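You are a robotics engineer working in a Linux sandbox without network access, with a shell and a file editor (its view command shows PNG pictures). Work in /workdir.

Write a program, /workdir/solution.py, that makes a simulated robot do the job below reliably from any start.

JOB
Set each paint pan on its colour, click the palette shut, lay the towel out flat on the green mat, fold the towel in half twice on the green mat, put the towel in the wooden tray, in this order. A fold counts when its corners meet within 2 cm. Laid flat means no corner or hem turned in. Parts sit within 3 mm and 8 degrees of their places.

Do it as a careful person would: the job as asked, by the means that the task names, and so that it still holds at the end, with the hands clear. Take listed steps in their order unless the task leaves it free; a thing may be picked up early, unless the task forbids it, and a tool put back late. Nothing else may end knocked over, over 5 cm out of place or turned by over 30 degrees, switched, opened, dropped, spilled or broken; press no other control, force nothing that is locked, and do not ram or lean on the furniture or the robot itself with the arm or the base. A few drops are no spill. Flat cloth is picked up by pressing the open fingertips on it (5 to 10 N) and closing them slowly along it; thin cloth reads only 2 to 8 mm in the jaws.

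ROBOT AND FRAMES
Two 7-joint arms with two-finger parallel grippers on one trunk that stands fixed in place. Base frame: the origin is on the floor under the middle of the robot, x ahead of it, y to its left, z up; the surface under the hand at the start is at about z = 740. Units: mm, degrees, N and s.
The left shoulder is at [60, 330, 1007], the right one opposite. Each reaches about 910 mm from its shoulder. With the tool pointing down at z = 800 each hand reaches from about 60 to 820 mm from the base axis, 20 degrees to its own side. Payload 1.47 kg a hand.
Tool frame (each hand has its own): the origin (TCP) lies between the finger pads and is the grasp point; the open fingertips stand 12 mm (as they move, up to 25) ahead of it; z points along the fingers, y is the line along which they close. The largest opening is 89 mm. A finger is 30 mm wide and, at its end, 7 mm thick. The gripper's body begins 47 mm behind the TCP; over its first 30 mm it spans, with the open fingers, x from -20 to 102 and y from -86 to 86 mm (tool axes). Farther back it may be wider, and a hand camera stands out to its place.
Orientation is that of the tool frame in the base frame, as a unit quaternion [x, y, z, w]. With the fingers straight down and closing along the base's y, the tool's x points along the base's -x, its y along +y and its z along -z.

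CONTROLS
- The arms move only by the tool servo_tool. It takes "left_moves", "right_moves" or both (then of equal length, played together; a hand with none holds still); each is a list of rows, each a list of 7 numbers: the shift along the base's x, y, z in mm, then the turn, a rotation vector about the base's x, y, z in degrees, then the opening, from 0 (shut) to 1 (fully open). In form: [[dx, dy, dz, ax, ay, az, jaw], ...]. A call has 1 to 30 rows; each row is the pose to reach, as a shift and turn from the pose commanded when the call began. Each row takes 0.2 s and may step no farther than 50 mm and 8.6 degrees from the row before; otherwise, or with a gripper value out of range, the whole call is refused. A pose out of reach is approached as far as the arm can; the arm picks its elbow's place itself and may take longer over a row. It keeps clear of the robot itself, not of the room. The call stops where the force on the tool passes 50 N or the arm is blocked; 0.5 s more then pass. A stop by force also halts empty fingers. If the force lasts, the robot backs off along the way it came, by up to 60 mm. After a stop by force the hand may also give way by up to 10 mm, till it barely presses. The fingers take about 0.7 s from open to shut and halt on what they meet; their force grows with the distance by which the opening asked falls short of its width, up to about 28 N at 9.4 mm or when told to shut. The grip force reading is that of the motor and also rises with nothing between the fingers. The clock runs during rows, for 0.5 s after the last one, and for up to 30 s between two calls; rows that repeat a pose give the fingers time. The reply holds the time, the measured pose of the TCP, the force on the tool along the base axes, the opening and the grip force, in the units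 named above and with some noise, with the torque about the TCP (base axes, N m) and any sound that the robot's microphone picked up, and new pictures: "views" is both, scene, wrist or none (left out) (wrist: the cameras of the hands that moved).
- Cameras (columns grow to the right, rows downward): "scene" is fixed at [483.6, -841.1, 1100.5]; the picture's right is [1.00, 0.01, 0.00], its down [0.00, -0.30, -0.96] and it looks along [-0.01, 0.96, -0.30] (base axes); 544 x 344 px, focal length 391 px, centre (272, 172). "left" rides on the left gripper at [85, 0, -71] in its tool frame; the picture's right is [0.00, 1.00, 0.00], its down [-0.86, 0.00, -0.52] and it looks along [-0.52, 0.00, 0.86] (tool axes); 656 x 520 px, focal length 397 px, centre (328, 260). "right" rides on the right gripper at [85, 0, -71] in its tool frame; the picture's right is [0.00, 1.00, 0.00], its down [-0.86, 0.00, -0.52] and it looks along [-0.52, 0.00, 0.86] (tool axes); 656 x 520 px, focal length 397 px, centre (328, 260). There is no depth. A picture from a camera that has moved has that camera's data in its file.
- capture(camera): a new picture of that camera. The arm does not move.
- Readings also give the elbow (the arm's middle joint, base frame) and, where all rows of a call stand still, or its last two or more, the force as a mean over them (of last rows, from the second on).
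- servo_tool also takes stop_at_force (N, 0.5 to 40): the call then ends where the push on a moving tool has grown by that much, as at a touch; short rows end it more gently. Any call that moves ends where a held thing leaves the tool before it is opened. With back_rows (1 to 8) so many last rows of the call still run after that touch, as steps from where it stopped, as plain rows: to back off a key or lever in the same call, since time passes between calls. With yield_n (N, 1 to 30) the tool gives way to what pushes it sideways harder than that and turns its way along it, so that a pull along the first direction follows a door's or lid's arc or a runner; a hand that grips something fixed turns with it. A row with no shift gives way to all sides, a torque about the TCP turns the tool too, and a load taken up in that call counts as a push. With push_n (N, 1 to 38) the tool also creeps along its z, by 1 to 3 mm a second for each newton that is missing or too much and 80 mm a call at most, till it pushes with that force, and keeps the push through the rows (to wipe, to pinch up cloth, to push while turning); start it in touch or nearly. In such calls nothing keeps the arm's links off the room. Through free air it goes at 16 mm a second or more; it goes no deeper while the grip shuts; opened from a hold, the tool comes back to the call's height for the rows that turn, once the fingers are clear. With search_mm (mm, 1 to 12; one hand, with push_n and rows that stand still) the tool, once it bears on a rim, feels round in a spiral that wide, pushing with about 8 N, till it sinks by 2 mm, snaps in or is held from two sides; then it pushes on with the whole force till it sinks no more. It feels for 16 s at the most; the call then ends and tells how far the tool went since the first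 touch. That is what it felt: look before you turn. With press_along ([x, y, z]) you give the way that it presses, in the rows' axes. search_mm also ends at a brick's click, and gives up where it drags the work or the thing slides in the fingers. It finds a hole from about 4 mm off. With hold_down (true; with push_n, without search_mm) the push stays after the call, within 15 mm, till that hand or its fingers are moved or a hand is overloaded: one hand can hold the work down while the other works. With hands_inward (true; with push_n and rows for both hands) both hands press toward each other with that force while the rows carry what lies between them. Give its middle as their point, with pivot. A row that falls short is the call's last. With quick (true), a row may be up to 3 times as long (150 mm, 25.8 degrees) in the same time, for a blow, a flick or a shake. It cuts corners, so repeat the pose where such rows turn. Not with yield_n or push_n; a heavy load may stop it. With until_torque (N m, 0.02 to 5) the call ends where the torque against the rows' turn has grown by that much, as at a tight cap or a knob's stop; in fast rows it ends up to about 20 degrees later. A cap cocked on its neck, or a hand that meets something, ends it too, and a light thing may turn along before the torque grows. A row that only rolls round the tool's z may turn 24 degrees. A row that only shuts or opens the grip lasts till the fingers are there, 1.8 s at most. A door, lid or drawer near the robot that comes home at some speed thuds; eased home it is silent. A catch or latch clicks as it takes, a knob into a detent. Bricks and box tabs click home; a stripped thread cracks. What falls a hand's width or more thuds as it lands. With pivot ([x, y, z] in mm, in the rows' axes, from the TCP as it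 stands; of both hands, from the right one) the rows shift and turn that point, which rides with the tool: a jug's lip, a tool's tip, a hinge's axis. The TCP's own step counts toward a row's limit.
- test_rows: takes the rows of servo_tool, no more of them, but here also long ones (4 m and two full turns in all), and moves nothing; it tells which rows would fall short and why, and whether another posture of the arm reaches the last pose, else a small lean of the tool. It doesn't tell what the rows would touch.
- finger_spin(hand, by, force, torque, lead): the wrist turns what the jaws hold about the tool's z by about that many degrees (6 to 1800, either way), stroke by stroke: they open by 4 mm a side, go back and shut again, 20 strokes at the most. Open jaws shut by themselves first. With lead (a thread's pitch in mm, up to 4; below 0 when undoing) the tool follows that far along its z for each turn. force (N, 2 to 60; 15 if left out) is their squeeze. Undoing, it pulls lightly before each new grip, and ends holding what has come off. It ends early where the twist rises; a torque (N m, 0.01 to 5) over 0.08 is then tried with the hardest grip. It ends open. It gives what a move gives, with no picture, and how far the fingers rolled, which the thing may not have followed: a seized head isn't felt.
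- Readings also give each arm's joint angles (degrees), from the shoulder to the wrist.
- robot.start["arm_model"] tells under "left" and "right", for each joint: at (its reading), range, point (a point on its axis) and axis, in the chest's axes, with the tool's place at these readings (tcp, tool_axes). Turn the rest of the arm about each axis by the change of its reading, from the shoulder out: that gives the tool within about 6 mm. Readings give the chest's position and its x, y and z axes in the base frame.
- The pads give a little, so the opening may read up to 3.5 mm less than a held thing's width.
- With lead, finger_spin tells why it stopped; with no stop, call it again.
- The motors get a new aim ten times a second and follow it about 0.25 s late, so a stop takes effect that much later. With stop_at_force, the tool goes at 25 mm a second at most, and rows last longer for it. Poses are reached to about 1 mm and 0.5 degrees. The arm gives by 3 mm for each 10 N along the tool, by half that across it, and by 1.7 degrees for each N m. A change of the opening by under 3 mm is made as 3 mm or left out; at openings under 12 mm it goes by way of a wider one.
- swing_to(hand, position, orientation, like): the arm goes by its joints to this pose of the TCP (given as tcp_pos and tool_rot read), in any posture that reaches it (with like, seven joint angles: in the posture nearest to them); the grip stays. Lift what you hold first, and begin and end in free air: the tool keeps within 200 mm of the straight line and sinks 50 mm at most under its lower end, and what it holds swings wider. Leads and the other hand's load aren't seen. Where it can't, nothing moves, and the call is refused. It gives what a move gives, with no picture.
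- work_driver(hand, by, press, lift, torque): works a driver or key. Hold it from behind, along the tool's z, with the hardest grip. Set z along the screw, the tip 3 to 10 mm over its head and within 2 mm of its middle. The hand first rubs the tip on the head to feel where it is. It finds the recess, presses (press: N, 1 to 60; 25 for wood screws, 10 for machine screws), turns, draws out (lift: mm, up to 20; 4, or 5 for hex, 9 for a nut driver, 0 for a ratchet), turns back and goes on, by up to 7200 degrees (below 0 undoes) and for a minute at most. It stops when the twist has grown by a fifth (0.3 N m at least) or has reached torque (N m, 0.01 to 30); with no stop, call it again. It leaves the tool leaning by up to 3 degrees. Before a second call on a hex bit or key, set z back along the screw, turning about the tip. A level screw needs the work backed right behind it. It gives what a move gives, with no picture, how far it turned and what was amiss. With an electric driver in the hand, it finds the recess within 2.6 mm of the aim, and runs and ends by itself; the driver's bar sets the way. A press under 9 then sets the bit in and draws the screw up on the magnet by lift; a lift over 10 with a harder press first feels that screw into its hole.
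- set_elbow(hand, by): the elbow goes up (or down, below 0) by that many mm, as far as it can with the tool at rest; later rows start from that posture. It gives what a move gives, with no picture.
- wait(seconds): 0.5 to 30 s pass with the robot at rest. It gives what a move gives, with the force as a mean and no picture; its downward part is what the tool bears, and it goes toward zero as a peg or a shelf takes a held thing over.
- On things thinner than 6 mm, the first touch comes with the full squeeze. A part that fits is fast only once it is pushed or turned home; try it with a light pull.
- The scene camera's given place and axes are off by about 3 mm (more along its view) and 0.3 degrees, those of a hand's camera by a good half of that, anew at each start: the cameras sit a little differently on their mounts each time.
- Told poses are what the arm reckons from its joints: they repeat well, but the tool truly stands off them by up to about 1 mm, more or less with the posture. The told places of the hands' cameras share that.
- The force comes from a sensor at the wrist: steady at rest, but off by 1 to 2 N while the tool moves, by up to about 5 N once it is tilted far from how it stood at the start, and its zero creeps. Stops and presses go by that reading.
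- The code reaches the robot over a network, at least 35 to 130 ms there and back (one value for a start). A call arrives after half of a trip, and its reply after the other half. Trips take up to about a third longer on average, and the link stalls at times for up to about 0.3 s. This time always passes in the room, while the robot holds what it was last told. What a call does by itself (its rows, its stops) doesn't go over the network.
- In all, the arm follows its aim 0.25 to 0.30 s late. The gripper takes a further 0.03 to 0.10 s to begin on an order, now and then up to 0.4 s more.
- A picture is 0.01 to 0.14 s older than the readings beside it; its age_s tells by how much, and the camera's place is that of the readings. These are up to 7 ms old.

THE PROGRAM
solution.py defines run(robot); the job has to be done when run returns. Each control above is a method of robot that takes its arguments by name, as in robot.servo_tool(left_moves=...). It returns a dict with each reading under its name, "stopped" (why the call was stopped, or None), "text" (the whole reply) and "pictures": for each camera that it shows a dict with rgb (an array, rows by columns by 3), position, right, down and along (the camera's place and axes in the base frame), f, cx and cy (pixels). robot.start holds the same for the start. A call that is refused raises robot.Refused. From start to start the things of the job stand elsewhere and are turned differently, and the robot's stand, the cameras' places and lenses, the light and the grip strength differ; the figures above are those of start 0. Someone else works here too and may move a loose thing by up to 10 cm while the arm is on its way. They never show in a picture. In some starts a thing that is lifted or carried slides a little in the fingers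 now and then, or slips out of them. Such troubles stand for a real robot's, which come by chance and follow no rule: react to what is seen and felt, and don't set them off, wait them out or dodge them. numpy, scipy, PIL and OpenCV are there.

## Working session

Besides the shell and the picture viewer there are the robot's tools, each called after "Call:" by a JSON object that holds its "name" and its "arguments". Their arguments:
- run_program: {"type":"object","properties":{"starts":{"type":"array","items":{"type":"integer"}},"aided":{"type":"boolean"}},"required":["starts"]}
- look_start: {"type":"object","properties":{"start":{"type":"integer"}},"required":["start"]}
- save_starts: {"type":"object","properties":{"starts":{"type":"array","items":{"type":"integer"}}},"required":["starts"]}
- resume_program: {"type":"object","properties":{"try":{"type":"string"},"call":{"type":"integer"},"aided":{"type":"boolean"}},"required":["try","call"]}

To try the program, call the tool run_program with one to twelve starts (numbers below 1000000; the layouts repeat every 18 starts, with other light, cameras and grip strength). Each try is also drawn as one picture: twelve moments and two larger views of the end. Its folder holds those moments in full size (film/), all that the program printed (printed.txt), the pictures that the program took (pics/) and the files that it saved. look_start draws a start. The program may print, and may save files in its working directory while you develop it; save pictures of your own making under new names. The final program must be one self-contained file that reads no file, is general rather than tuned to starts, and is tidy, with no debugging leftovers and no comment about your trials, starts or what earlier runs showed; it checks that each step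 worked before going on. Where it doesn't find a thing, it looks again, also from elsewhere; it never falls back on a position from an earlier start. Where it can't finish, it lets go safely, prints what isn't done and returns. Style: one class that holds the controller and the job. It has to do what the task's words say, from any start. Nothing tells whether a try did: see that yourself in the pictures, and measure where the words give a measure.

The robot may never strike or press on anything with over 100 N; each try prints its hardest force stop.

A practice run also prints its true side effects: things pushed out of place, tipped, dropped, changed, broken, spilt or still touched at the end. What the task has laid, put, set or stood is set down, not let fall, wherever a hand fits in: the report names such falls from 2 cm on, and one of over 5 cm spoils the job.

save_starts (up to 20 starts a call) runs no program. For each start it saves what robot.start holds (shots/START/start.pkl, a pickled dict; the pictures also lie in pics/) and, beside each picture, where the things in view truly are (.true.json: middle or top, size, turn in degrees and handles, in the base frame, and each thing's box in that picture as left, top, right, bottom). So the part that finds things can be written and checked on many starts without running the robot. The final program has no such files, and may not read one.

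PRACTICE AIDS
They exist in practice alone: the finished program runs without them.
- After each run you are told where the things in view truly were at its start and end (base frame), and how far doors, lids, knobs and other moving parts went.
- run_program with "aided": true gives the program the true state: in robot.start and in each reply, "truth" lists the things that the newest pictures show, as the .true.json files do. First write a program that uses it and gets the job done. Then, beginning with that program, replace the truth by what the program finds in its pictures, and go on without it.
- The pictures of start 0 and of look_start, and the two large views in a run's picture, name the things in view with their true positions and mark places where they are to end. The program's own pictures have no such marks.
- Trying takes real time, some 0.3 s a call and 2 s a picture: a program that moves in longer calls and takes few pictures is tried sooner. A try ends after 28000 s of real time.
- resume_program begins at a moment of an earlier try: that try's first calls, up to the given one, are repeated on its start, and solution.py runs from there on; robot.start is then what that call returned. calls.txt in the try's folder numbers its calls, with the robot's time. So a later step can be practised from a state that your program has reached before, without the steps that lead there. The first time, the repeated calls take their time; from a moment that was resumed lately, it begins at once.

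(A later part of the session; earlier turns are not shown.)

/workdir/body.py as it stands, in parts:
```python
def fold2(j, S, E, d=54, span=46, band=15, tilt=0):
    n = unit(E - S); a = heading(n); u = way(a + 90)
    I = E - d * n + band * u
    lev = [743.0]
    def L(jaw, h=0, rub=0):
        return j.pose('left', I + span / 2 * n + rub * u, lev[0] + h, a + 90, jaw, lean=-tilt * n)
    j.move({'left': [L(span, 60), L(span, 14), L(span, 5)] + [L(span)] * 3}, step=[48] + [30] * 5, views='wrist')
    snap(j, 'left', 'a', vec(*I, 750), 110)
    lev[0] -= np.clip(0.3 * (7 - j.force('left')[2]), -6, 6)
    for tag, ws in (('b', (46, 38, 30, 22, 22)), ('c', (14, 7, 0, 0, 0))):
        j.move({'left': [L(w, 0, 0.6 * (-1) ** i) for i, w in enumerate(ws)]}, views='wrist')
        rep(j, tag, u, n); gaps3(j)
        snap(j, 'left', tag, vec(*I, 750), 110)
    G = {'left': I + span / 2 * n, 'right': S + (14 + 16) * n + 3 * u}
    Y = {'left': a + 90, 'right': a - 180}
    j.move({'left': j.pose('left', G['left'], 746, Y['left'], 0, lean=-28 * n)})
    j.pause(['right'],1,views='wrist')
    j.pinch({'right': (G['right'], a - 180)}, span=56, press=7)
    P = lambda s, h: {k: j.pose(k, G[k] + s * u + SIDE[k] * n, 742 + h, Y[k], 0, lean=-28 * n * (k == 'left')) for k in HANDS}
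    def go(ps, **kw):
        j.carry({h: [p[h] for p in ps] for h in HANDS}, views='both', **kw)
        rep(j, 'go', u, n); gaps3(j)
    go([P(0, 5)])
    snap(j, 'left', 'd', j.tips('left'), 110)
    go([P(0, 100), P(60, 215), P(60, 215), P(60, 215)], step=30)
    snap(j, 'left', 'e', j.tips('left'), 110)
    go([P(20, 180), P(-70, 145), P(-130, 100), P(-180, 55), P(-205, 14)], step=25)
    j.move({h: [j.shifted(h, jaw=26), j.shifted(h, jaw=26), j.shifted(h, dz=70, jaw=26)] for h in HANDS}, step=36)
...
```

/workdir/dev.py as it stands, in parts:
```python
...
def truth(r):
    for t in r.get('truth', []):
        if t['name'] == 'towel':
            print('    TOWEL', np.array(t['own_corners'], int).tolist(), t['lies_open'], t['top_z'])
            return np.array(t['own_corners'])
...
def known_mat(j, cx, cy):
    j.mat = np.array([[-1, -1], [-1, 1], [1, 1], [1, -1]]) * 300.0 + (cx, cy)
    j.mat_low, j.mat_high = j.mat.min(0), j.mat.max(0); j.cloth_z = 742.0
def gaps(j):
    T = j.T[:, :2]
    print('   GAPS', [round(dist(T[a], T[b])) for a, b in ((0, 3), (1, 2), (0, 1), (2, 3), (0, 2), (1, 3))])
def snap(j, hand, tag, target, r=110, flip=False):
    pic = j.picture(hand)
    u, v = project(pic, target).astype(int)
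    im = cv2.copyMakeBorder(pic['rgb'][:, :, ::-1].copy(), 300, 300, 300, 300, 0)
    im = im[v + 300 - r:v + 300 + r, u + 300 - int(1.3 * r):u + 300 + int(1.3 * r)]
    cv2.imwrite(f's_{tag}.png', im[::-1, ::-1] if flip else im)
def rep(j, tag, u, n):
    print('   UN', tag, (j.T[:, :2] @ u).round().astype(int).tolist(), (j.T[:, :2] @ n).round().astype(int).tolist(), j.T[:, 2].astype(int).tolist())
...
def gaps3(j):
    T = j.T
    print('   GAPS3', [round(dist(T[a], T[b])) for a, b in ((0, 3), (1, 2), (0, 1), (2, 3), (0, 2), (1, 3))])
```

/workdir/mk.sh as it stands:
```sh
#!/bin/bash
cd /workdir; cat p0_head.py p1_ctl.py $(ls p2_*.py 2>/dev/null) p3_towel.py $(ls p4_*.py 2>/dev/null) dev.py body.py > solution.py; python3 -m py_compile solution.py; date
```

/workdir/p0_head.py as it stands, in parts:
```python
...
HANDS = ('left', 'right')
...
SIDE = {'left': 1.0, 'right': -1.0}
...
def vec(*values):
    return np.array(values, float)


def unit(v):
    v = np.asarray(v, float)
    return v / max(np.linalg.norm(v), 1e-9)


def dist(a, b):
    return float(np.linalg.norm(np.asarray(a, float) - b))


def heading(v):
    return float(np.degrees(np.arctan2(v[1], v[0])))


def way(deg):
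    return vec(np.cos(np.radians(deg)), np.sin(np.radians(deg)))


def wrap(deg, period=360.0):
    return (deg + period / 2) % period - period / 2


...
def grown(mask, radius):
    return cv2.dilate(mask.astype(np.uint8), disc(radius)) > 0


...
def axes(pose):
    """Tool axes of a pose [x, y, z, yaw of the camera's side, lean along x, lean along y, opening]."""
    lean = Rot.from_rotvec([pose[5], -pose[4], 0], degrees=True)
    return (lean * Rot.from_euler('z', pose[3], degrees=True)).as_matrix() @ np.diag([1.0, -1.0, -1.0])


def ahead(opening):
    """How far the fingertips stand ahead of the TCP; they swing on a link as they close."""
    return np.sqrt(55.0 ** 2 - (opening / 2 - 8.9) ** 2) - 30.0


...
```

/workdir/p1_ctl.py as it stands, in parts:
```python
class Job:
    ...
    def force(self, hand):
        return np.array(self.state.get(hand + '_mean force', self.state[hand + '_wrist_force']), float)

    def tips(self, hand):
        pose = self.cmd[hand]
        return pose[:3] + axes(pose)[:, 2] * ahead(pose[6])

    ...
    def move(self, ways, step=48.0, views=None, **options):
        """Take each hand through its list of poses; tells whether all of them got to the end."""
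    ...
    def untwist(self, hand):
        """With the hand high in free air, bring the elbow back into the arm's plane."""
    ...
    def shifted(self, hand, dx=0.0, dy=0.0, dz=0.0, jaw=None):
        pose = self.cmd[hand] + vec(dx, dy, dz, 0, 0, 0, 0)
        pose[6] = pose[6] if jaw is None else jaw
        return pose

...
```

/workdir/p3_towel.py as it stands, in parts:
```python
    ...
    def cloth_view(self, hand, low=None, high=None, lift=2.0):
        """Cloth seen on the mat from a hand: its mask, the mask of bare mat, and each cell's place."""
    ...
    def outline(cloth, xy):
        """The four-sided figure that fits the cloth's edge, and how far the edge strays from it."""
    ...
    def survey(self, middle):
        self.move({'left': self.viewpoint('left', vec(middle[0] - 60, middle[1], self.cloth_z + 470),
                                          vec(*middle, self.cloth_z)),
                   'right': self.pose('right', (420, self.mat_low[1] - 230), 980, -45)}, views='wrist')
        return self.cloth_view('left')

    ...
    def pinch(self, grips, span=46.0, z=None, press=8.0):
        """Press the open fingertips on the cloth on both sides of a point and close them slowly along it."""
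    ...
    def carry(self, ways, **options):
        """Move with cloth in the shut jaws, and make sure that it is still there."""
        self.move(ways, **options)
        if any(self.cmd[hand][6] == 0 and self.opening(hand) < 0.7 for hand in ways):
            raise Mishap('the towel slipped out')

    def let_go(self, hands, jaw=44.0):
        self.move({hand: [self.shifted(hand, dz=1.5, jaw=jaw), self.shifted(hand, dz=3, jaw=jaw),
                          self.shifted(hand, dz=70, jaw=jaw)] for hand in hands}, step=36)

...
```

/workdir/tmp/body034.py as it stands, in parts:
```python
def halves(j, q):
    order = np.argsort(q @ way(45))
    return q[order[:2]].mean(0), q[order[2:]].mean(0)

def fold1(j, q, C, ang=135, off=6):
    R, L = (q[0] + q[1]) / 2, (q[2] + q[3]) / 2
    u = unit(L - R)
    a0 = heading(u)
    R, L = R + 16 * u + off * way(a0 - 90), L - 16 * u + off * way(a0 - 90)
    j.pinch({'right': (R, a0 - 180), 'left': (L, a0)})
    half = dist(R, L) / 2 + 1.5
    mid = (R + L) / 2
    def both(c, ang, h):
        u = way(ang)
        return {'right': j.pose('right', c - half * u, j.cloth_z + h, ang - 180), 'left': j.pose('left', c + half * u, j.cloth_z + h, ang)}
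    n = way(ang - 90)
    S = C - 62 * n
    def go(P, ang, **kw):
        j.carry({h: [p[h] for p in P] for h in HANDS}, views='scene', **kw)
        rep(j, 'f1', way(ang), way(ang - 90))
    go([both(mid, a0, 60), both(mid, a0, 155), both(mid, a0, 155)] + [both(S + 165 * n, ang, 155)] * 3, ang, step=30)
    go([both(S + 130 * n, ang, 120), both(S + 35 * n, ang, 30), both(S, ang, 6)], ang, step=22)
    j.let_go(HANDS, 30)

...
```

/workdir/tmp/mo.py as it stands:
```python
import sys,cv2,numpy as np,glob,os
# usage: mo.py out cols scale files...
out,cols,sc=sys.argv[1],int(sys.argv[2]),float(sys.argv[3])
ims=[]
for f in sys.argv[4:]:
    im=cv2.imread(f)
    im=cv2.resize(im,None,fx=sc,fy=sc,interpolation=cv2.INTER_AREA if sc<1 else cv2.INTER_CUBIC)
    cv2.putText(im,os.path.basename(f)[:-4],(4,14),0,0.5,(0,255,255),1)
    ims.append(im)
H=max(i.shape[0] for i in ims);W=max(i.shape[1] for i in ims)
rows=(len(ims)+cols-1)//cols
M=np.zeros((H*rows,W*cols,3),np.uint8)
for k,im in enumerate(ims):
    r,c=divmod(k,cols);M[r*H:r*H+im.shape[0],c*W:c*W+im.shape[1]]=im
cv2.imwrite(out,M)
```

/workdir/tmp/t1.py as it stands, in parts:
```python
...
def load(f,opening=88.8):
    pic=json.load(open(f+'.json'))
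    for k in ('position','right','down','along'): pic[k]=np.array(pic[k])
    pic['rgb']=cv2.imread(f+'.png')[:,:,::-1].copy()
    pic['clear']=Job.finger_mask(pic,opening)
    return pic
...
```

```bash
cd /workdir; python3 -c "
import cv2,glob
f=sorted(glob.glob('runs/041_start0/v*'))[-1]; cv2.imwrite('runs/041_start0/s_z.png',cv2.imread(f)[90:350,310:596])"; python3 tmp/mo.py tmp/m.png 3 1.1 runs/041_start0/s_*.png
```

```text
(no output)
```

View /workdir/tmp/m.png

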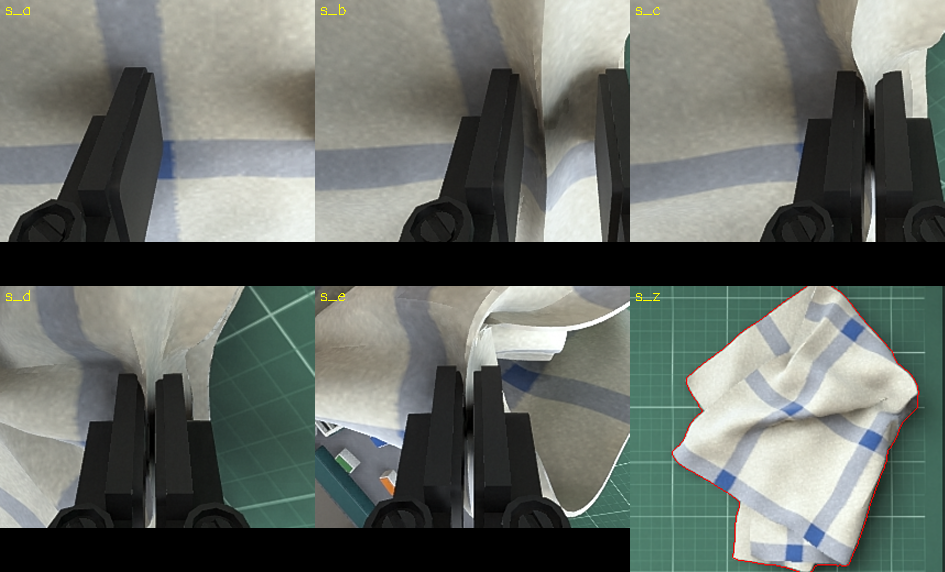

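```bash
cd /workdir; python3 - <<'EOF'
s=open('tmp/body034.py').read()
f1=s[s.index('def fold1'):s.index('def fold2')].replace('off=6','off=10.5')
open('body.py','w').write(f1+'''
def hem(j, hand, P, n):
    cloth, bare, xy = j.cloth_view(hand, P - 60, P + 60, lift=1.0)
    u = vec(-n[1], n[0]); rim = xy[cloth & grown(bare, 1)] - P
    rim = rim[abs(rim @ u) < 30]
    print('hem', np.percentile(rim @ n, [5, 50, 95]))
    return P + (np.median(rim @ n) + 0.5) * n
def fold2(j, S, E, press=7, span=50, lap=7.5, rspan=60):
    n = unit(E - S); a = heading(n); u = way(a + 90)
    Y = {'left': a, 'right': a - 180}
    j.move({'left': j.pose('left', E + 10 * n, 742 + 40, a, span), 'right': j.pose('right', S + 14 * n, 742 + 60, a - 180, rspan)}, views='wrist')
    snap(j, 'left', '0', vec(*E, 743), 110)
    E = hem(j, 'left', E, n)
    G = {'left': E + (15 - lap) * n, 'right': S + 14 * n}
    W = {'left': span, 'right': rspan}
    rep(j, 'start', u, n)
    level = {h: 742.0 for h in HANDS}
    def pose(k, jaw, h=0, rub=0, s=0, out=0):
        return j.pose(k, G[k] + (rub + SIDE[k] * out) * n + s * u, level[k] + h, Y[k], jaw)
    j.move({k: [pose(k, W[k], 14), pose(k, W[k], 5)] + [pose(k, W[k])] * 3 for k in HANDS}, step=30, views='wrist')
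    snap(j, 'left', 'a0', vec(*G['left'], 755), 110)
    for k in HANDS:
        level[k] -= np.clip(0.3 * (press - j.force(k)[2]), -6, 6)
    for tag, fs in (('b', (1, .85, .7, .55, .4, .4)), ('d', (.28, .16, 0, 0, 0))):
        j.move({k: [pose(k, f * W[k], 0, 0.6 * (-1) ** i) for i, f in enumerate(fs)] for k in HANDS}, views='wrist')
        rep(j, tag, u, n)
        snap(j, 'left', tag, vec(*G['left'], 755), 110)
    P = lambda s, h: {k: pose(k, 0, h + 742 - level[k], s=s, out=1) for k in HANDS}
    def go(ps, **kw):
        j.carry({h: [p[h] for p in ps] for h in HANDS}, views='both', **kw)
        rep(j, 'go', u, n); gaps3(j)
    go([P(0, 100), P(60, 205), P(60, 205), P(60, 205)], step=30)
    snap(j, 'left', 'e', j.tips('left'), 110)
    go([P(20, 170), P(-70, 140), P(-130, 100), P(-180, 55), P(-205, 14)], step=25)
    j.move({h: [j.shifted(h, jaw=30), j.shifted(h, jaw=30), j.shifted(h, dz=70, jaw=30)] for h in HANDS}, step=36)

def run(robot):
    j = Job(robot)
    known_mat(j, 490, 305); j.ncall = 48
    j.T = truth(robot.start)
    q, st = j.outline(*j.cloth_view('left')[::2]); print(q.round(), st)
    for h in HANDS: j.untwist(h)
    fold1(j, q, vec(480, 220))
    cloth, bare, xy = j.survey((480, 220)); gaps(j)
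    q, st = j.outline(cloth, xy)
    fold2(j, *halves(j, q))
    j.move({'right': j.pose('right', (500, -200), 950)})
    cloth, bare, xy = j.survey((540, 160)); gaps(j)
''')
EOF
./mk.sh
cat > tmp/sn.sh <<'EOF'
#!/bin/bash
# sn.sh run cols scale : montage of snaps + last survey
cd /workdir; d=$(ls -d runs/$1_*|head -1)
python3 -c "
import cv2,glob
fs=[f for f in sorted(glob.glob('$d/v*')) if cv2.imread(f).shape[0]>500]
if fs: cv2.imwrite('$d/s_z.png',cv2.resize(cv2.imread(fs[-1])[60:400,200:600],(286,243),interpolation=cv2.INTER_AREA))"
python3 tmp/mo.py tmp/m.png ${2:-3} ${3:-1.1} $d/s_*.png
EOF
chmod +x tmp/sn.sh
```

```text
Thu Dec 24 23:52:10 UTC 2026
```

Call:
{"name": "resume_program", "arguments": {"try": "026_start0", "call": 48, "aided": true}}

```text
start 0: the program ran to its end; ended at 160 s after 16 calls; force stops 0; side effects: none; picture: runs/042_start0/film.png
truly, at the start (base frame, mm): pocket palette middle [465.0, -110.0, 745.0], turned -90.0 degrees; paint pan middle [521.0, -86.0, 747.0], turned -2.0 degrees; paint pan middle [461.0, -230.0, 747.0], turned 122.0 degrees; paint pan middle [640.0, -126.0, 747.0], turned -105.0 degrees; paint pan middle [531.0, -196.0, 747.0], turned -78.0 degrees; paint pan middle [614.0, -45.0, 747.0], turned 100.0 degrees; paint pan middle [585.0, -139.0, 747.0], turned -96.0 degrees; paint pan middle [679.0, -187.0, 747.0], turned -143.0 degrees; palette lid middle [585.0, -259.0, 750.0], turned -178.0 degrees; towel middle [754.0, -119.0, 758.0], its own corners [[761.0, -69.0, 754.0], [821.0, -216.0, 741.0], [757.0, -147.0, 772.0], [662.0, -9.0, 741.0]], 26% lying open; green mat top [490.0, 305.0, 742.0], turned 90.0 degrees; cloth tray top [318.0, -150.0, 745.0], turned -90.0 degrees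; wooden tray middle [318.0, -150.0, 752.0], turned -90.0 degrees
truly, at the end (base frame, mm): pocket palette middle [465.0, -110.0, 745.0], turned -90.0 degrees; paint pan middle [521.0, -86.0, 747.0], turned -2.0 degrees; paint pan middle [461.0, -230.0, 747.0], turned 122.0 degrees; paint pan middle [640.0, -126.0, 747.0], turned -105.0 degrees; paint pan middle [531.0, -196.0, 747.0], turned -78.0 degrees; paint pan middle [614.0, -45.0, 747.0], turned 100.0 degrees; paint pan middle [585.0, -139.0, 747.0], turned -96.0 degrees; paint pan middle [679.0, -187.0, 747.0], turned -143.0 degrees; palette lid middle [585.0, -259.0, 750.0], turned -178.0 degrees; towel middle [568.0, 124.0, 748.0], its own corners [[517.0, 220.0, 746.0], [546.0, 214.0, 743.0], [571.0, 255.0, 743.0], [543.0, 236.0, 755.0]], 30% lying open; green mat top [490.0, 305.0, 742.0], turned 90.0 degrees; cloth tray top [318.0, -150.0, 745.0], turned -90.0 degrees; wooden tray middle [318.0, -150.0, 752.0], turned -90.0 degrees
2,0.0,0.0] g0 q[75,44,-30,175]
    TOWEL [[378, 398, 744], [657, 121, 745], [677, 136, 743], [400, 404, 754]] 0.54 764.0
hem [0.49650676 0.76149904 1.42342193]
   UN start [18, -375, -378, 7] [549, 553, 578, 568] [744, 745, 743, 754]
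[57 servo t=141.9 +2.4 real 8] l 547.4 285.4 766.1 44.7 -0.1 -0.1 50 F[-0.0,0.4,2.7] g0 q[0,22,5,52] r 438 179.4 765 -135.6 -0.1 0.1 60.4 F[-0.1,-0.2,3.7] g0 q[73,49,-27,174]
    TOWEL [[377, 395, 744], [653, 119, 745], [673, 134, 743], [399, 402, 754]] 0.54 761.0
[58 servo t=143.8 +1.9 real 10] l 547.6 285.1 768.3 44.7 0.2 -0.2 19.2 F[0.2,0.5,5.7] g1 q[0,22,5,52] r 438 180 769 -135.5 -0.2 0.4 22.4 F[0.9,0.7,4.4] g0 q[73,49,-27,174]
    TOWEL [[387, 383, 744], [641, 127, 745], [662, 141, 743], [408, 391, 754]] 0.5 773.0
   UN b [1, -359, -364, -8] [544, 546, 571, 565] [744, 745, 743, 754]
[59 servo t=146.0 +2.2 real 12] l 548 285.2 767.7 44.5 -0.1 -0 2.4 F[-0.3,-0.7,6.0] g12 q[0,22,5,52] r 438.2 180.4 768.6 -135.4 -0.3 0.4 4 F[-1.1,-0.3,5.3] g28 q[73,49,-27,174]
    TOWEL [[388, 372, 744], [639, 130, 745], [659, 144, 743], [408, 381, 754]] 0.48 777.0
   UN d [-7, -356, -360, -15] [537, 547, 571, 558] [744, 745, 743, 754]
[60 servo t=148.9 +2.9 real 19] l 505.7 329 971 44.6 -0.3 0 2.4 F[-0.5,0.1,0.1] g12 q[-3,-4,3,44] r 394.5 220.8 971.7 -135.5 -0.3 0.2 4 F[-0.2,-0.0,0.3] g28 q[89,49,-59,175]
    TOWEL [[454, 283, 771], [494, 266, 775], [511, 311, 767], [476, 302, 774]] 0.08 967.0
   UN go [-117, -157, -137, -119] [522, 539, 582, 551] [771, 775, 767, 774]
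   GAPS3 [29, 49, 44, 37, 64, 40]
[61 servo t=152.8 +3.9 real 27] l 691.4 140.1 780.1 44.6 -0.3 0 2.4 F[0.3,-0.3,0.4] g12 q[12,50,6,64] r 580.7 32.3 781.1 -135.5 -0.1 0.2 4 F[-0.3,0.6,1.5] g28 q[70,59,-53,144]
    TOWEL [[517, 220, 745], [546, 214, 743], [571, 255, 743], [543, 236, 755]] 0.29 775.0
   UN go [-206, -231, -219, -213] [523, 539, 586, 552] [745, 743, 743, 755]
   GAPS3 [32, 48, 30, 36, 64, 25]
[62 servo t=154.6 +1.8 real 8] l 691.1 139.6 849.7 44.6 -0.3 0 30.4 F[0.1,-0.4,0.0] g0 q[12,44,6,64] r 581.1 31.6 850.4 -135.5 -0.2 0.2 30 F[-0.1,-0.2,0.5] g0 q[71,54,-57,146]
[63 servo t=156.5 +1.9 real 2] r 500.1 -199.9 974.6 -135.4 -0 0.4 30 F[0.0,0.6,0.4] g0 q[105,25,-99,130]
[64 servo t=159.7 +3.2 real 4] l 439.1 159.6 1108.4 0 28 0.1 88.8 F[-0.4,-0.4,-0.7] g0 q[15,-32,11,30] r 419.7 -225.4 1004.8 -44.8 0.1 -0 30 F[0.2,0.1,-0.1] g0 q[143,29,-135,42]
    TOWEL [[517, 220, 746], [546, 214, 743], [571, 255, 743], [543, 236, 755]] 0.3 772.0
   GAPS [31, 48, 30, 34, 64, 22]
```

```bash
cd /workdir; tmp/sn.sh 042; grep -E "UN|GAPS|hem" runs/042_start0/printed.txt | head -6
```

```text
   UN f1 [14, -377, -380, 0] [605, 620, 585, 600] [783, 786, 750, 752]
   UN f1 [15, -379, -383, 3] [549, 550, 575, 569] [744, 745, 743, 754]
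   GAPS [23, 25, 393, 385, 398, 382]
hem [0.49650676 0.76149904 1.42342193]
   UN start [18, -375, -378, 7] [549, 553, 578, 568] [744, 745, 743, 754]
   UN b [1, -359, -364, -8] [544, 546, 571, 565] [744, 745, 743, 754]
```

View /workdir/tmp/m.png

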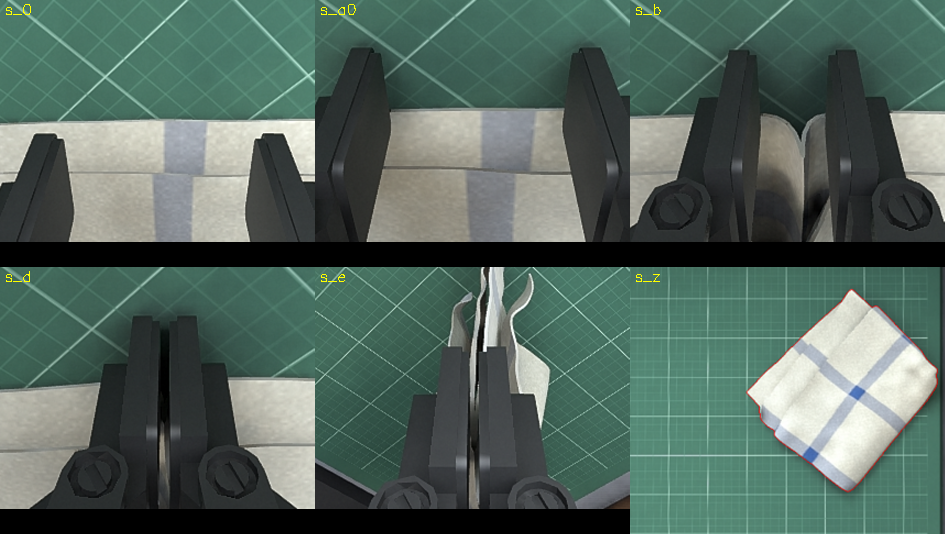

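```bash
cd /workdir; cp body.py tmp/body042.py; python3 -c "
import pickle
s=pickle.load(open('shots/0/start.pkl','rb'))
for k,v in s['arm_model']['left'].items():
    print(k, [ (j['range']) for j in v] if isinstance(v,list) and isinstance(v[0],dict) else v)
" | cut -c1-300; cat > body.py <<'EOF'
UP = vec(0, 0, 1)
def way3(a): return vec(*way(a), 0)
def aimed(tip, z, x, jaw, near):
    lean = unit(z[:2]) * np.degrees(np.arccos(np.clip(-z[2], -1, 1)))
    side = Rot.from_rotvec([lean[1], -lean[0], 0], degrees=True).inv().apply(x)
    return vec(*(tip - z * ahead(jaw)), near + wrap(heading(side) - near), *lean, jaw)
def cs(d): return np.cos(np.radians(d)), np.sin(np.radians(d))
def hem_frame(a, th, ph):
    u, n = way3(a), way3(a + 90)
    c, s = cs(th); w, m = c * u - s * UP, s * u + c * UP
    c, s = cs(ph)
    return w, c * n - s * m, s * n + c * m
def ends(O, a, th, ph, bS=0, bC=0, span=105, deep=4):
    w, h, m = hem_frame(a, th, ph)
    c, s = cs(bS); R = aimed(O, c * h - s * m, w, 0, a)
    c, s = cs(bC); L = aimed(O + span * h + deep * w, c * w - s * m, -h, 0, a - 45)
    return {'right': R, 'left': L}

def fold1(j, q, A, ang=15):
    R, L = (q[0] + q[1]) / 2, (q[2] + q[3]) / 2
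    u = unit(L - R)
    a0 = heading(u)
    R, L = R + 16 * u, L - 16 * u
    j.pinch({'right': (R, a0), 'left': (L, a0)})
    half = dist(R, L) / 2 + 1.5
    mid = (R + L) / 2
    def both(c, ang, h, lean=0):
        u = way(ang)
        return {k: j.pose(k, c + SIDE[k] * half * u, j.cloth_z + h, ang, lean=lean * way(ang + 90), give=way(ang + 90)) for k in HANDS}
    n = way(ang + 90)
    S = A + half * way(ang)
    def go(P, **kw):
        j.carry({h: [p[h] for p in P] for h in HANDS}, views='scene', **kw)
        gaps3(j)
    go([both(mid, a0, 60), both(mid, a0, 155), both(mid, a0, 155)] + [both(S + 165 * n, ang, 155, 25)] * 3, step=30)
    go([both(S + 130 * n, ang, 120, 25), both(S + 35 * n, ang, 30, 30), both(S, ang, 9, 30)], step=22)
    j.let_go(['left'], 22)

def fold2(j, A, a, F, a2):
    u, n = way3(a), way3(a + 90)
    O = vec(*A, 742) + 75 * u + 155 * UP
    th = 18
    w, h, m = hem_frame(a, th, 90)
    hem = O - 16 * w + 105 * unit(h - 0.8 * UP)
    def C(depth, jaw, side=0, up=0):
        w2 = hem_frame(a, 25, 90)[0]
        return aimed(hem + side * n + up * UP + (depth + ahead(jaw) - ahead(0)) * w2, w2, np.cross(w2, n), jaw, a)
    j.move({'left': [j.pose('left', (560, A[1] + 260), 950, a, 60), C(-70, 60, 130, 40)],
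            'right': [aimed(vec(*A, 742) + 20 * u + 80 * UP, unit(0.3 * n - UP), u, 0, a), ends(O, a, th, 90)['right']]}, step=[48, 30])
    j.move({'left': [C(-60, 60)] * 3}, views='both'); gaps3(j)
    print('hem', hem.round(), [((c - O) @ np.array([u, n, UP]).T).round() for c in j.T])
    snap(j, 'left', 'a', hem, 200)
    j.move({'left': [C(22, 60)] * 2}, step=25, views='wrist')
    snap(j, 'left', 'b', hem, 200)
    j.move({'left': [C(22, 30), C(22, 0), C(22, 0)]}, views='both'); gaps3(j)
    snap(j, 'left', 'c', hem, 200)
    Fl = axes(j.cmd['left']); print('in left', [((c - j.tips('left')) @ Fl).round() for c in j.T])
    def go(P, tag, **kw):
        j.carry({k: [p[k] for p in P] for k in HANDS}, views='both', **kw); gaps3(j)
        Fl = axes(j.cmd['left']); print('in left', [((c - j.tips('left')) @ Fl).round() for c in j.T])
        snap(j, 'left', tag, j.tips('left'), 200)
    go([ends(O + (15 * t) * u - 25 * t * UP, a, 22 + 15 * t, 90 * (1 - t), bS=25 * t) for t in np.linspace(0.1, 1, 10)], 'd', step=25)
    F = vec(*F, 742); u2 = way3(a2)
    top = O + 130 * u + 250 * UP
    P = [ends(O + (15 + 115 * t) * u + (-25 + 275 * t) * UP, a, 37 + 53 * t, 0, bS=25 * (1 - t)) for t in np.linspace(0.1, 1, 10)]
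    start = F - 26 * u2 + 405 * UP
    P += [ends(top + t * (start - top), a + t * (a2 - a), 90, 0) for t in np.linspace(0.1, 1, 12)]
    go(P + P[-1:] * 4, 'e', step=30)
    Z = lambda s, z, th, b=0: ends(F + s * u2 + z * UP, a2, th, 0, bS=b, bC=max(0, 42 - th))
    go([Z(-26, 388, 90), Z(0, 368, 90), Z(200, 175, 90), Z(210, 162, 90)], 'f', step=24)
    print('B', [((c - F) @ np.array([u2, way3(a2 + 90), UP]).T).round() for c in j.T])
    go([Z(150, 160, 75), Z(70, 125, 55, 15), Z(15, 60, 30, 35), Z(0, 15, 0, 45)], 'g', step=20)
    print('B', [((c - F) @ np.array([u2, way3(a2 + 90), UP]).T).round() for c in j.T])
    ways = {}
    for k in HANDS:
        o = j.shifted(k, jaw=13); back = -vec(*unit(o[4:6]), 0, 0, 0, 0, 0); up = vec(0, 0, 1, 0, 0, 0, 0)
        ways[k] = [o, o, o + 35 * back + 8 * up, o + 60 * back + 90 * up]
    j.move(ways, step=[20, 20, 15, 40])

def run(robot):
    j = Job(robot)
    known_mat(j, 490, 305); j.ncall = 48
    j.T = truth(robot.start)
    q, st = j.outline(*j.cloth_view('left')[::2]); print(q.round(), st)
    for h in HANDS: j.untwist(h)
    A = vec(365, 135)
    fold1(j, q, A)
    fold2(j, A, 15, (375, 282), -45)
    j.survey((470, 260)); gaps3(j)
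EOF
./mk.sh
```

```text
at [40.81, -7.18, -11.62, 117.11, -1.59, 70.01, -150.21]
range [[-175.0, 175.0], [-116.0, 118.0], [-175.0, 175.0], [-3.0, 181.0], [-175.0, 175.0], [-95.0, 178.0], [-175.0, 175.0]]
point [[60.0, 330.0, 0.0], [60.0, 330.0, 0.0], [32.3, 353.9, 290.7], [77.8, 328.6, 297.1], [381.1, 157.3, 252.4], [381.1, 157.3, 252.4], [446.9, 119.6, 155.3]]
axis [[0.0, 0.0, -1.0], [0.6535, 0.7569, 0.0], [0.0946, -0.0817, -0.9922], [0.4888, 0.872, -0.0252], [-0.8151, 0.4668, 0.3431], [0.4973, 0.8676, 0.0008], [0.0008, -0.0014, 1.0]]
slides [False, False, False, False, False, False, False]
tcp [446.8, 119.9, 5.5]
tool_axes [[-1.0, 0.0005, 0.0008], [0.0005, 1.0, 0.0014], [-0.0008, 0.0014, -1.0]]
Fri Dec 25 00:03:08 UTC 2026
```

Call:
{"name": "resume_program", "arguments": {"try": "026_start0", "call": 48, "aided": true}}

```text
start 0: the program ran to its end; ended at 171 s after 17 calls; force stops 0; side effects: none; picture: runs/043_start0/film.png
truly, at the start (base frame, mm): pocket palette middle [465.0, -110.0, 745.0], turned -90.0 degrees; paint pan middle [521.0, -86.0, 747.0], turned -2.0 degrees; paint pan middle [461.0, -230.0, 747.0], turned 122.0 degrees; paint pan middle [640.0, -126.0, 747.0], turned -105.0 degrees; paint pan middle [531.0, -196.0, 747.0], turned -78.0 degrees; paint pan middle [614.0, -45.0, 747.0], turned 100.0 degrees; paint pan middle [585.0, -139.0, 747.0], turned -96.0 degrees; paint pan middle [679.0, -187.0, 747.0], turned -143.0 degrees; palette lid middle [585.0, -259.0, 750.0], turned -178.0 degrees; towel middle [754.0, -119.0, 758.0], its own corners [[761.0, -69.0, 754.0], [821.0, -216.0, 741.0], [757.0, -147.0, 772.0], [662.0, -9.0, 741.0]], 26% lying open; green mat top [490.0, 305.0, 742.0], turned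 90.0 degrees; cloth tray top [318.0, -150.0, 745.0], turned -90.0 degrees; wooden tray middle [318.0, -150.0, 752.0], turned -90.0 degrees
truly, at the end (base frame, mm): pocket palette middle [465.0, -110.0, 745.0], turned -90.0 degrees; paint pan middle [521.0, -86.0, 747.0], turned -2.0 degrees; paint pan middle [461.0, -230.0, 747.0], turned 122.0 degrees; paint pan middle [640.0, -126.0, 747.0], turned -105.0 degrees; paint pan middle [531.0, -196.0, 747.0], turned -78.0 degrees; paint pan middle [614.0, -45.0, 747.0], turned 100.0 degrees; paint pan middle [585.0, -139.0, 747.0], turned -96.0 degrees; paint pan middle [679.0, -187.0, 747.0], turned -143.0 degrees; palette lid middle [585.0, -259.0, 750.0], turned -178.0 degrees; towel middle [416.0, 332.0, 760.0], its own corners [[436.0, 354.0, 745.0], [398.0, 394.0, 743.0], [505.0, 375.0, 777.0], [446.0, 344.0, 748.0]], 13% lying open; green mat top [490.0, 305.0, 742.0], turned 90.0 degrees; cloth tray top [318.0, -150.0, 745.0], turned -90.0 degrees; wooden tray middle [318.0, -150.0, 752.0], turned -90.0 degrees
 88.7 2.4 F[2.7,10.1,1.6] g28 q[15,11,32,43]
[61 servo t=161.1 +4.7 real 25] l 438.6 366.1 1165.9 -130.6 -0.3 -0.1 2.4 F[-7.3,-9.7,-2.3] g28 q[73,-34,-51,-109] r 368.8 271.7 1149.6 -127.7 55.2 71.3 2.4 F[6.8,9.6,2.0] g28 q[138,46,-88,50] right hand out of reach, approached as far as the arm can: row 12 (row 12: the arm would meet the robot's body; short by 11.0 mm and 2.0 degrees)
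    TOWEL [[475, 378, 786], [453, 405, 1173], [470, 394, 1167], [462, 365, 791]] 0.06 1177.0
   GAPS3 [19, 21, 389, 377, 381, 384]
in left [array([-35., -21., 355.]), array([-39.,  14., -32.]), array([-42.,  -6., -26.]), array([-16., -19., 350.])]
[62 servo t=162.0 +0.9 real 6] l 435.1 368.9 1159.4 -132.9 0.1 -0.5 2.4 F[-5.7,-9.9,-1.0] g28 q[72,-36,-50,-111] r 368 272 1148.8 -127.7 55 71.2 2.4 F[5.9,10.0,1.4] g28 q[138,45,-88,50] right hand out of reach, approached as far as the arm can: row 1 (row 1: the arm would meet the robot's body; short by 19.0 mm and 4.0 degrees)
    TOWEL [[473, 382, 780], [452, 407, 1166], [467, 395, 1161], [462, 369, 784]] 0.06 1171.0
   GAPS3 [17, 20, 387, 378, 381, 384]
in left [array([-37., -16., 355.]), array([-39.,  13., -31.]), array([-41.,  -6., -26.]), array([-20., -17., 351.])]
B [array([ -1., 140.,  38.]), array([-34., 143., 424.]), array([-15., 145., 419.]), array([  0., 123.,  42.])]
[63 servo t=162.9 +0.9 real 6] l 442.6 362.6 1144.3 -132.8 0.5 -1.2 2.4 F[-6.4,-8.1,1.3] g28 q[72,-36,-51,-110] r 368.9 271 1147 -127.9 55.1 71 2.4 F[6.1,7.9,-1.0] g28 q[138,45,-88,50] right hand out of reach, approached as far as the arm can: row 1 (row 1: the arm would meet the robot's body; short by 19.0 mm and 1.0 degrees)
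    TOWEL [[451, 365, 761], [460, 401, 1150], [475, 389, 1146], [434, 349, 766]] 0.06 1165.0
   GAPS3 [24, 20, 391, 384, 386, 388]
in left [array([-11.,   3., 359.]), array([-40.,  13., -31.]), array([-41.,  -6., -26.]), array([ 12.,   5., 354.])]
B [array([ -5., 112.,  19.]), array([-24., 144., 408.]), array([ -5., 146., 404.]), array([-6., 89., 24.])]
[64 servo t=166.3 +3.4 real 12] l 420.7 423.1 1234.1 -132.4 1 -1.2 12.4 F[0.3,-0.3,-0.1] g0 q[72,-32,-52,-119] r 330.7 219.9 1237.5 -127.7 55 70.9 13.6 F[-0.1,0.1,0.1] g0 q[155,42,-104,68]
[65 servo t=170.5 +4.2 real 6] l 371.1 265.5 1108.3 0.7 28 0.2 88.8 F[-0.8,0.0,-0.5] g0 q[24,-54,-4,25] r 417.9 -227.9 1005.6 -44.8 0 0.1 13.6 F[-0.7,0.1,0.0] g0 q[140,30,-134,40]
    TOWEL [[436, 354, 745], [398, 394, 743], [505, 375, 777], [446, 344, 748]] 0.13 804.0
   GAPS3 [14, 114, 55, 73, 79, 69]
```

```bash
cd /workdir; tmp/sn.sh 043 4 0.62; head -c 2500 runs/043_start0/printed.txt
```

```text
    TOWEL [[654, 426, 743], [656, 38, 743], [364, 39, 743], [364, 413, 743]] 0.98 756.0
[[363.  29.]
 [657.  34.]
 [657. 431.]
 [360. 419.]] 9.237981517107505
[49 swing t=116.5 +2.0 real 3] r 420.9 -228.6 1004.2 -45 0.3 -0.1 0 F[0.1,0.0,0.4] g20 q[24,-20,-7,63]
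[50 servo t=121.8 +5.3 real 7] l 509.8 407.9 766.8 90.3 0.1 -0.1 46 F[-0.6,-0.6,4.1] g1 q[-35,19,24,91] r 509.8 48.5 767 89.9 -0.1 -0.2 46.4 F[0.2,0.4,2.2] g0 q[34,37,6,-45]
[51 servo t=124.0 +2.2 real 9] l 510.4 408.2 767.6 90.3 -0 0.2 2.4 F[-0.8,0.7,6.5] g28 q[-35,19,24,91] r 510.3 48.6 768.2 90.2 0 0 2.4 F[-0.7,0.4,5.1] g28 q[33,37,7,-46]
[52 servo t=128.9 +4.9 real 25] l 676.6 377.7 919.2 15.5 -6.7 24.2 2.4 F[-0.2,-0.2,0.5] g28 q[-14,42,30,34] r 324.5 285 919.1 15.1 -6.4 24.1 2.4 F[-0.1,0.3,0.1] g28 q[55,29,9,35]
    TOWEL [[688, 390, 766], [313, 288, 766], [305, 308, 768], [678, 386, 773]] 0.11 910.0
   GAPS3 [13, 22, 389, 381, 392, 378]
[53 servo t=132.0 +3.1 real 16] l 719.4 221.5 774.3 15.2 -5.1 19.4 2.4 F[-0.7,-0.2,0.8] g28 q[3,68,29,44] r 367.5 123.8 772.9 15.2 -7.6 28.9 2.4 F[0.4,0.6,0.5] g28 q[30,28,22,-9]
    TOWEL [[697, 358, 746], [319, 258, 743], [318, 259, 745], [693, 359, 748]] 0.5 764.0
   GAPS3 [5, 2, 391, 388, 392, 387]
[54 servo t=133.6 +1.6 real 7] l 719.6 220.5 844.1 15.2 -5 19.3 22.4 F[0.2,-0.5,0.5] g0 q[4,64,29,40]
[55 servo t=139.2 +5.6 real 26] l 365 287.9 903.5 15.1 45.2 12.1 60 F[-1.1,-0.2,-0.6] g0 q[44,-63,-34,92] r 434.1 152 906.4 15.1 -15.1 -1.2 2.4 F[-0.3,0.1,-0.6] g28 q[46,40,2,31] left hand out of reach, approached as far as the arm can: row 15 (row 15: joint 4 at its end (1 is at the shoulder); short by 30.0 mm and 6.0 degrees)
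[56 servo t=141.1 +1.9 real 9] l 331.6 125.3 834.1 15.3 62.8 17 60 F[-1.5,-1.1,-1.3] g0 q[77,0,-6,158]
    TOWEL [[685, 358, 746], [411, 127, 759], [391, 139, 756], [682, 359, 747]] 0.37 900.0
   GAPS3 [3, 24, 359, 365, 367, 357]
hem [405. 146. 799.] [array([ 292.,  133., -151.]), array([ -33.,  -20., -138.]), array([ -49.,   -3., -141.]), array([ 289.,  134., -150.])]
[57 servo t=142.9 +1.8 real 8] l 403.7 145.8 799.7 15.3 62.8 17 60 F[-1.7,-0.6,-1.3] g0 q[68,11,-13,165]
    TOWEL [[685, 358, 746], [410, 127, 759], [391, 139, 756], [682, 359, 747]] 0.37 900.0
[58 servo t=145.0 +2.1 real 12] l 403.6 145.8 799.7 15.3 62.8 17 2.4 F[-1.8,-0.7,-1.3] g28 q[68,11,-13,165]
    TOWEL [[676, 359, 746], [388, 133, 758], [384, 146, 758], [673, 359, 747]] 0.35 900.0
   GAPS3 [3, 14, 366, 359, 362, 364]
in left [array([  86., -136.,  287.]), array([-45
```

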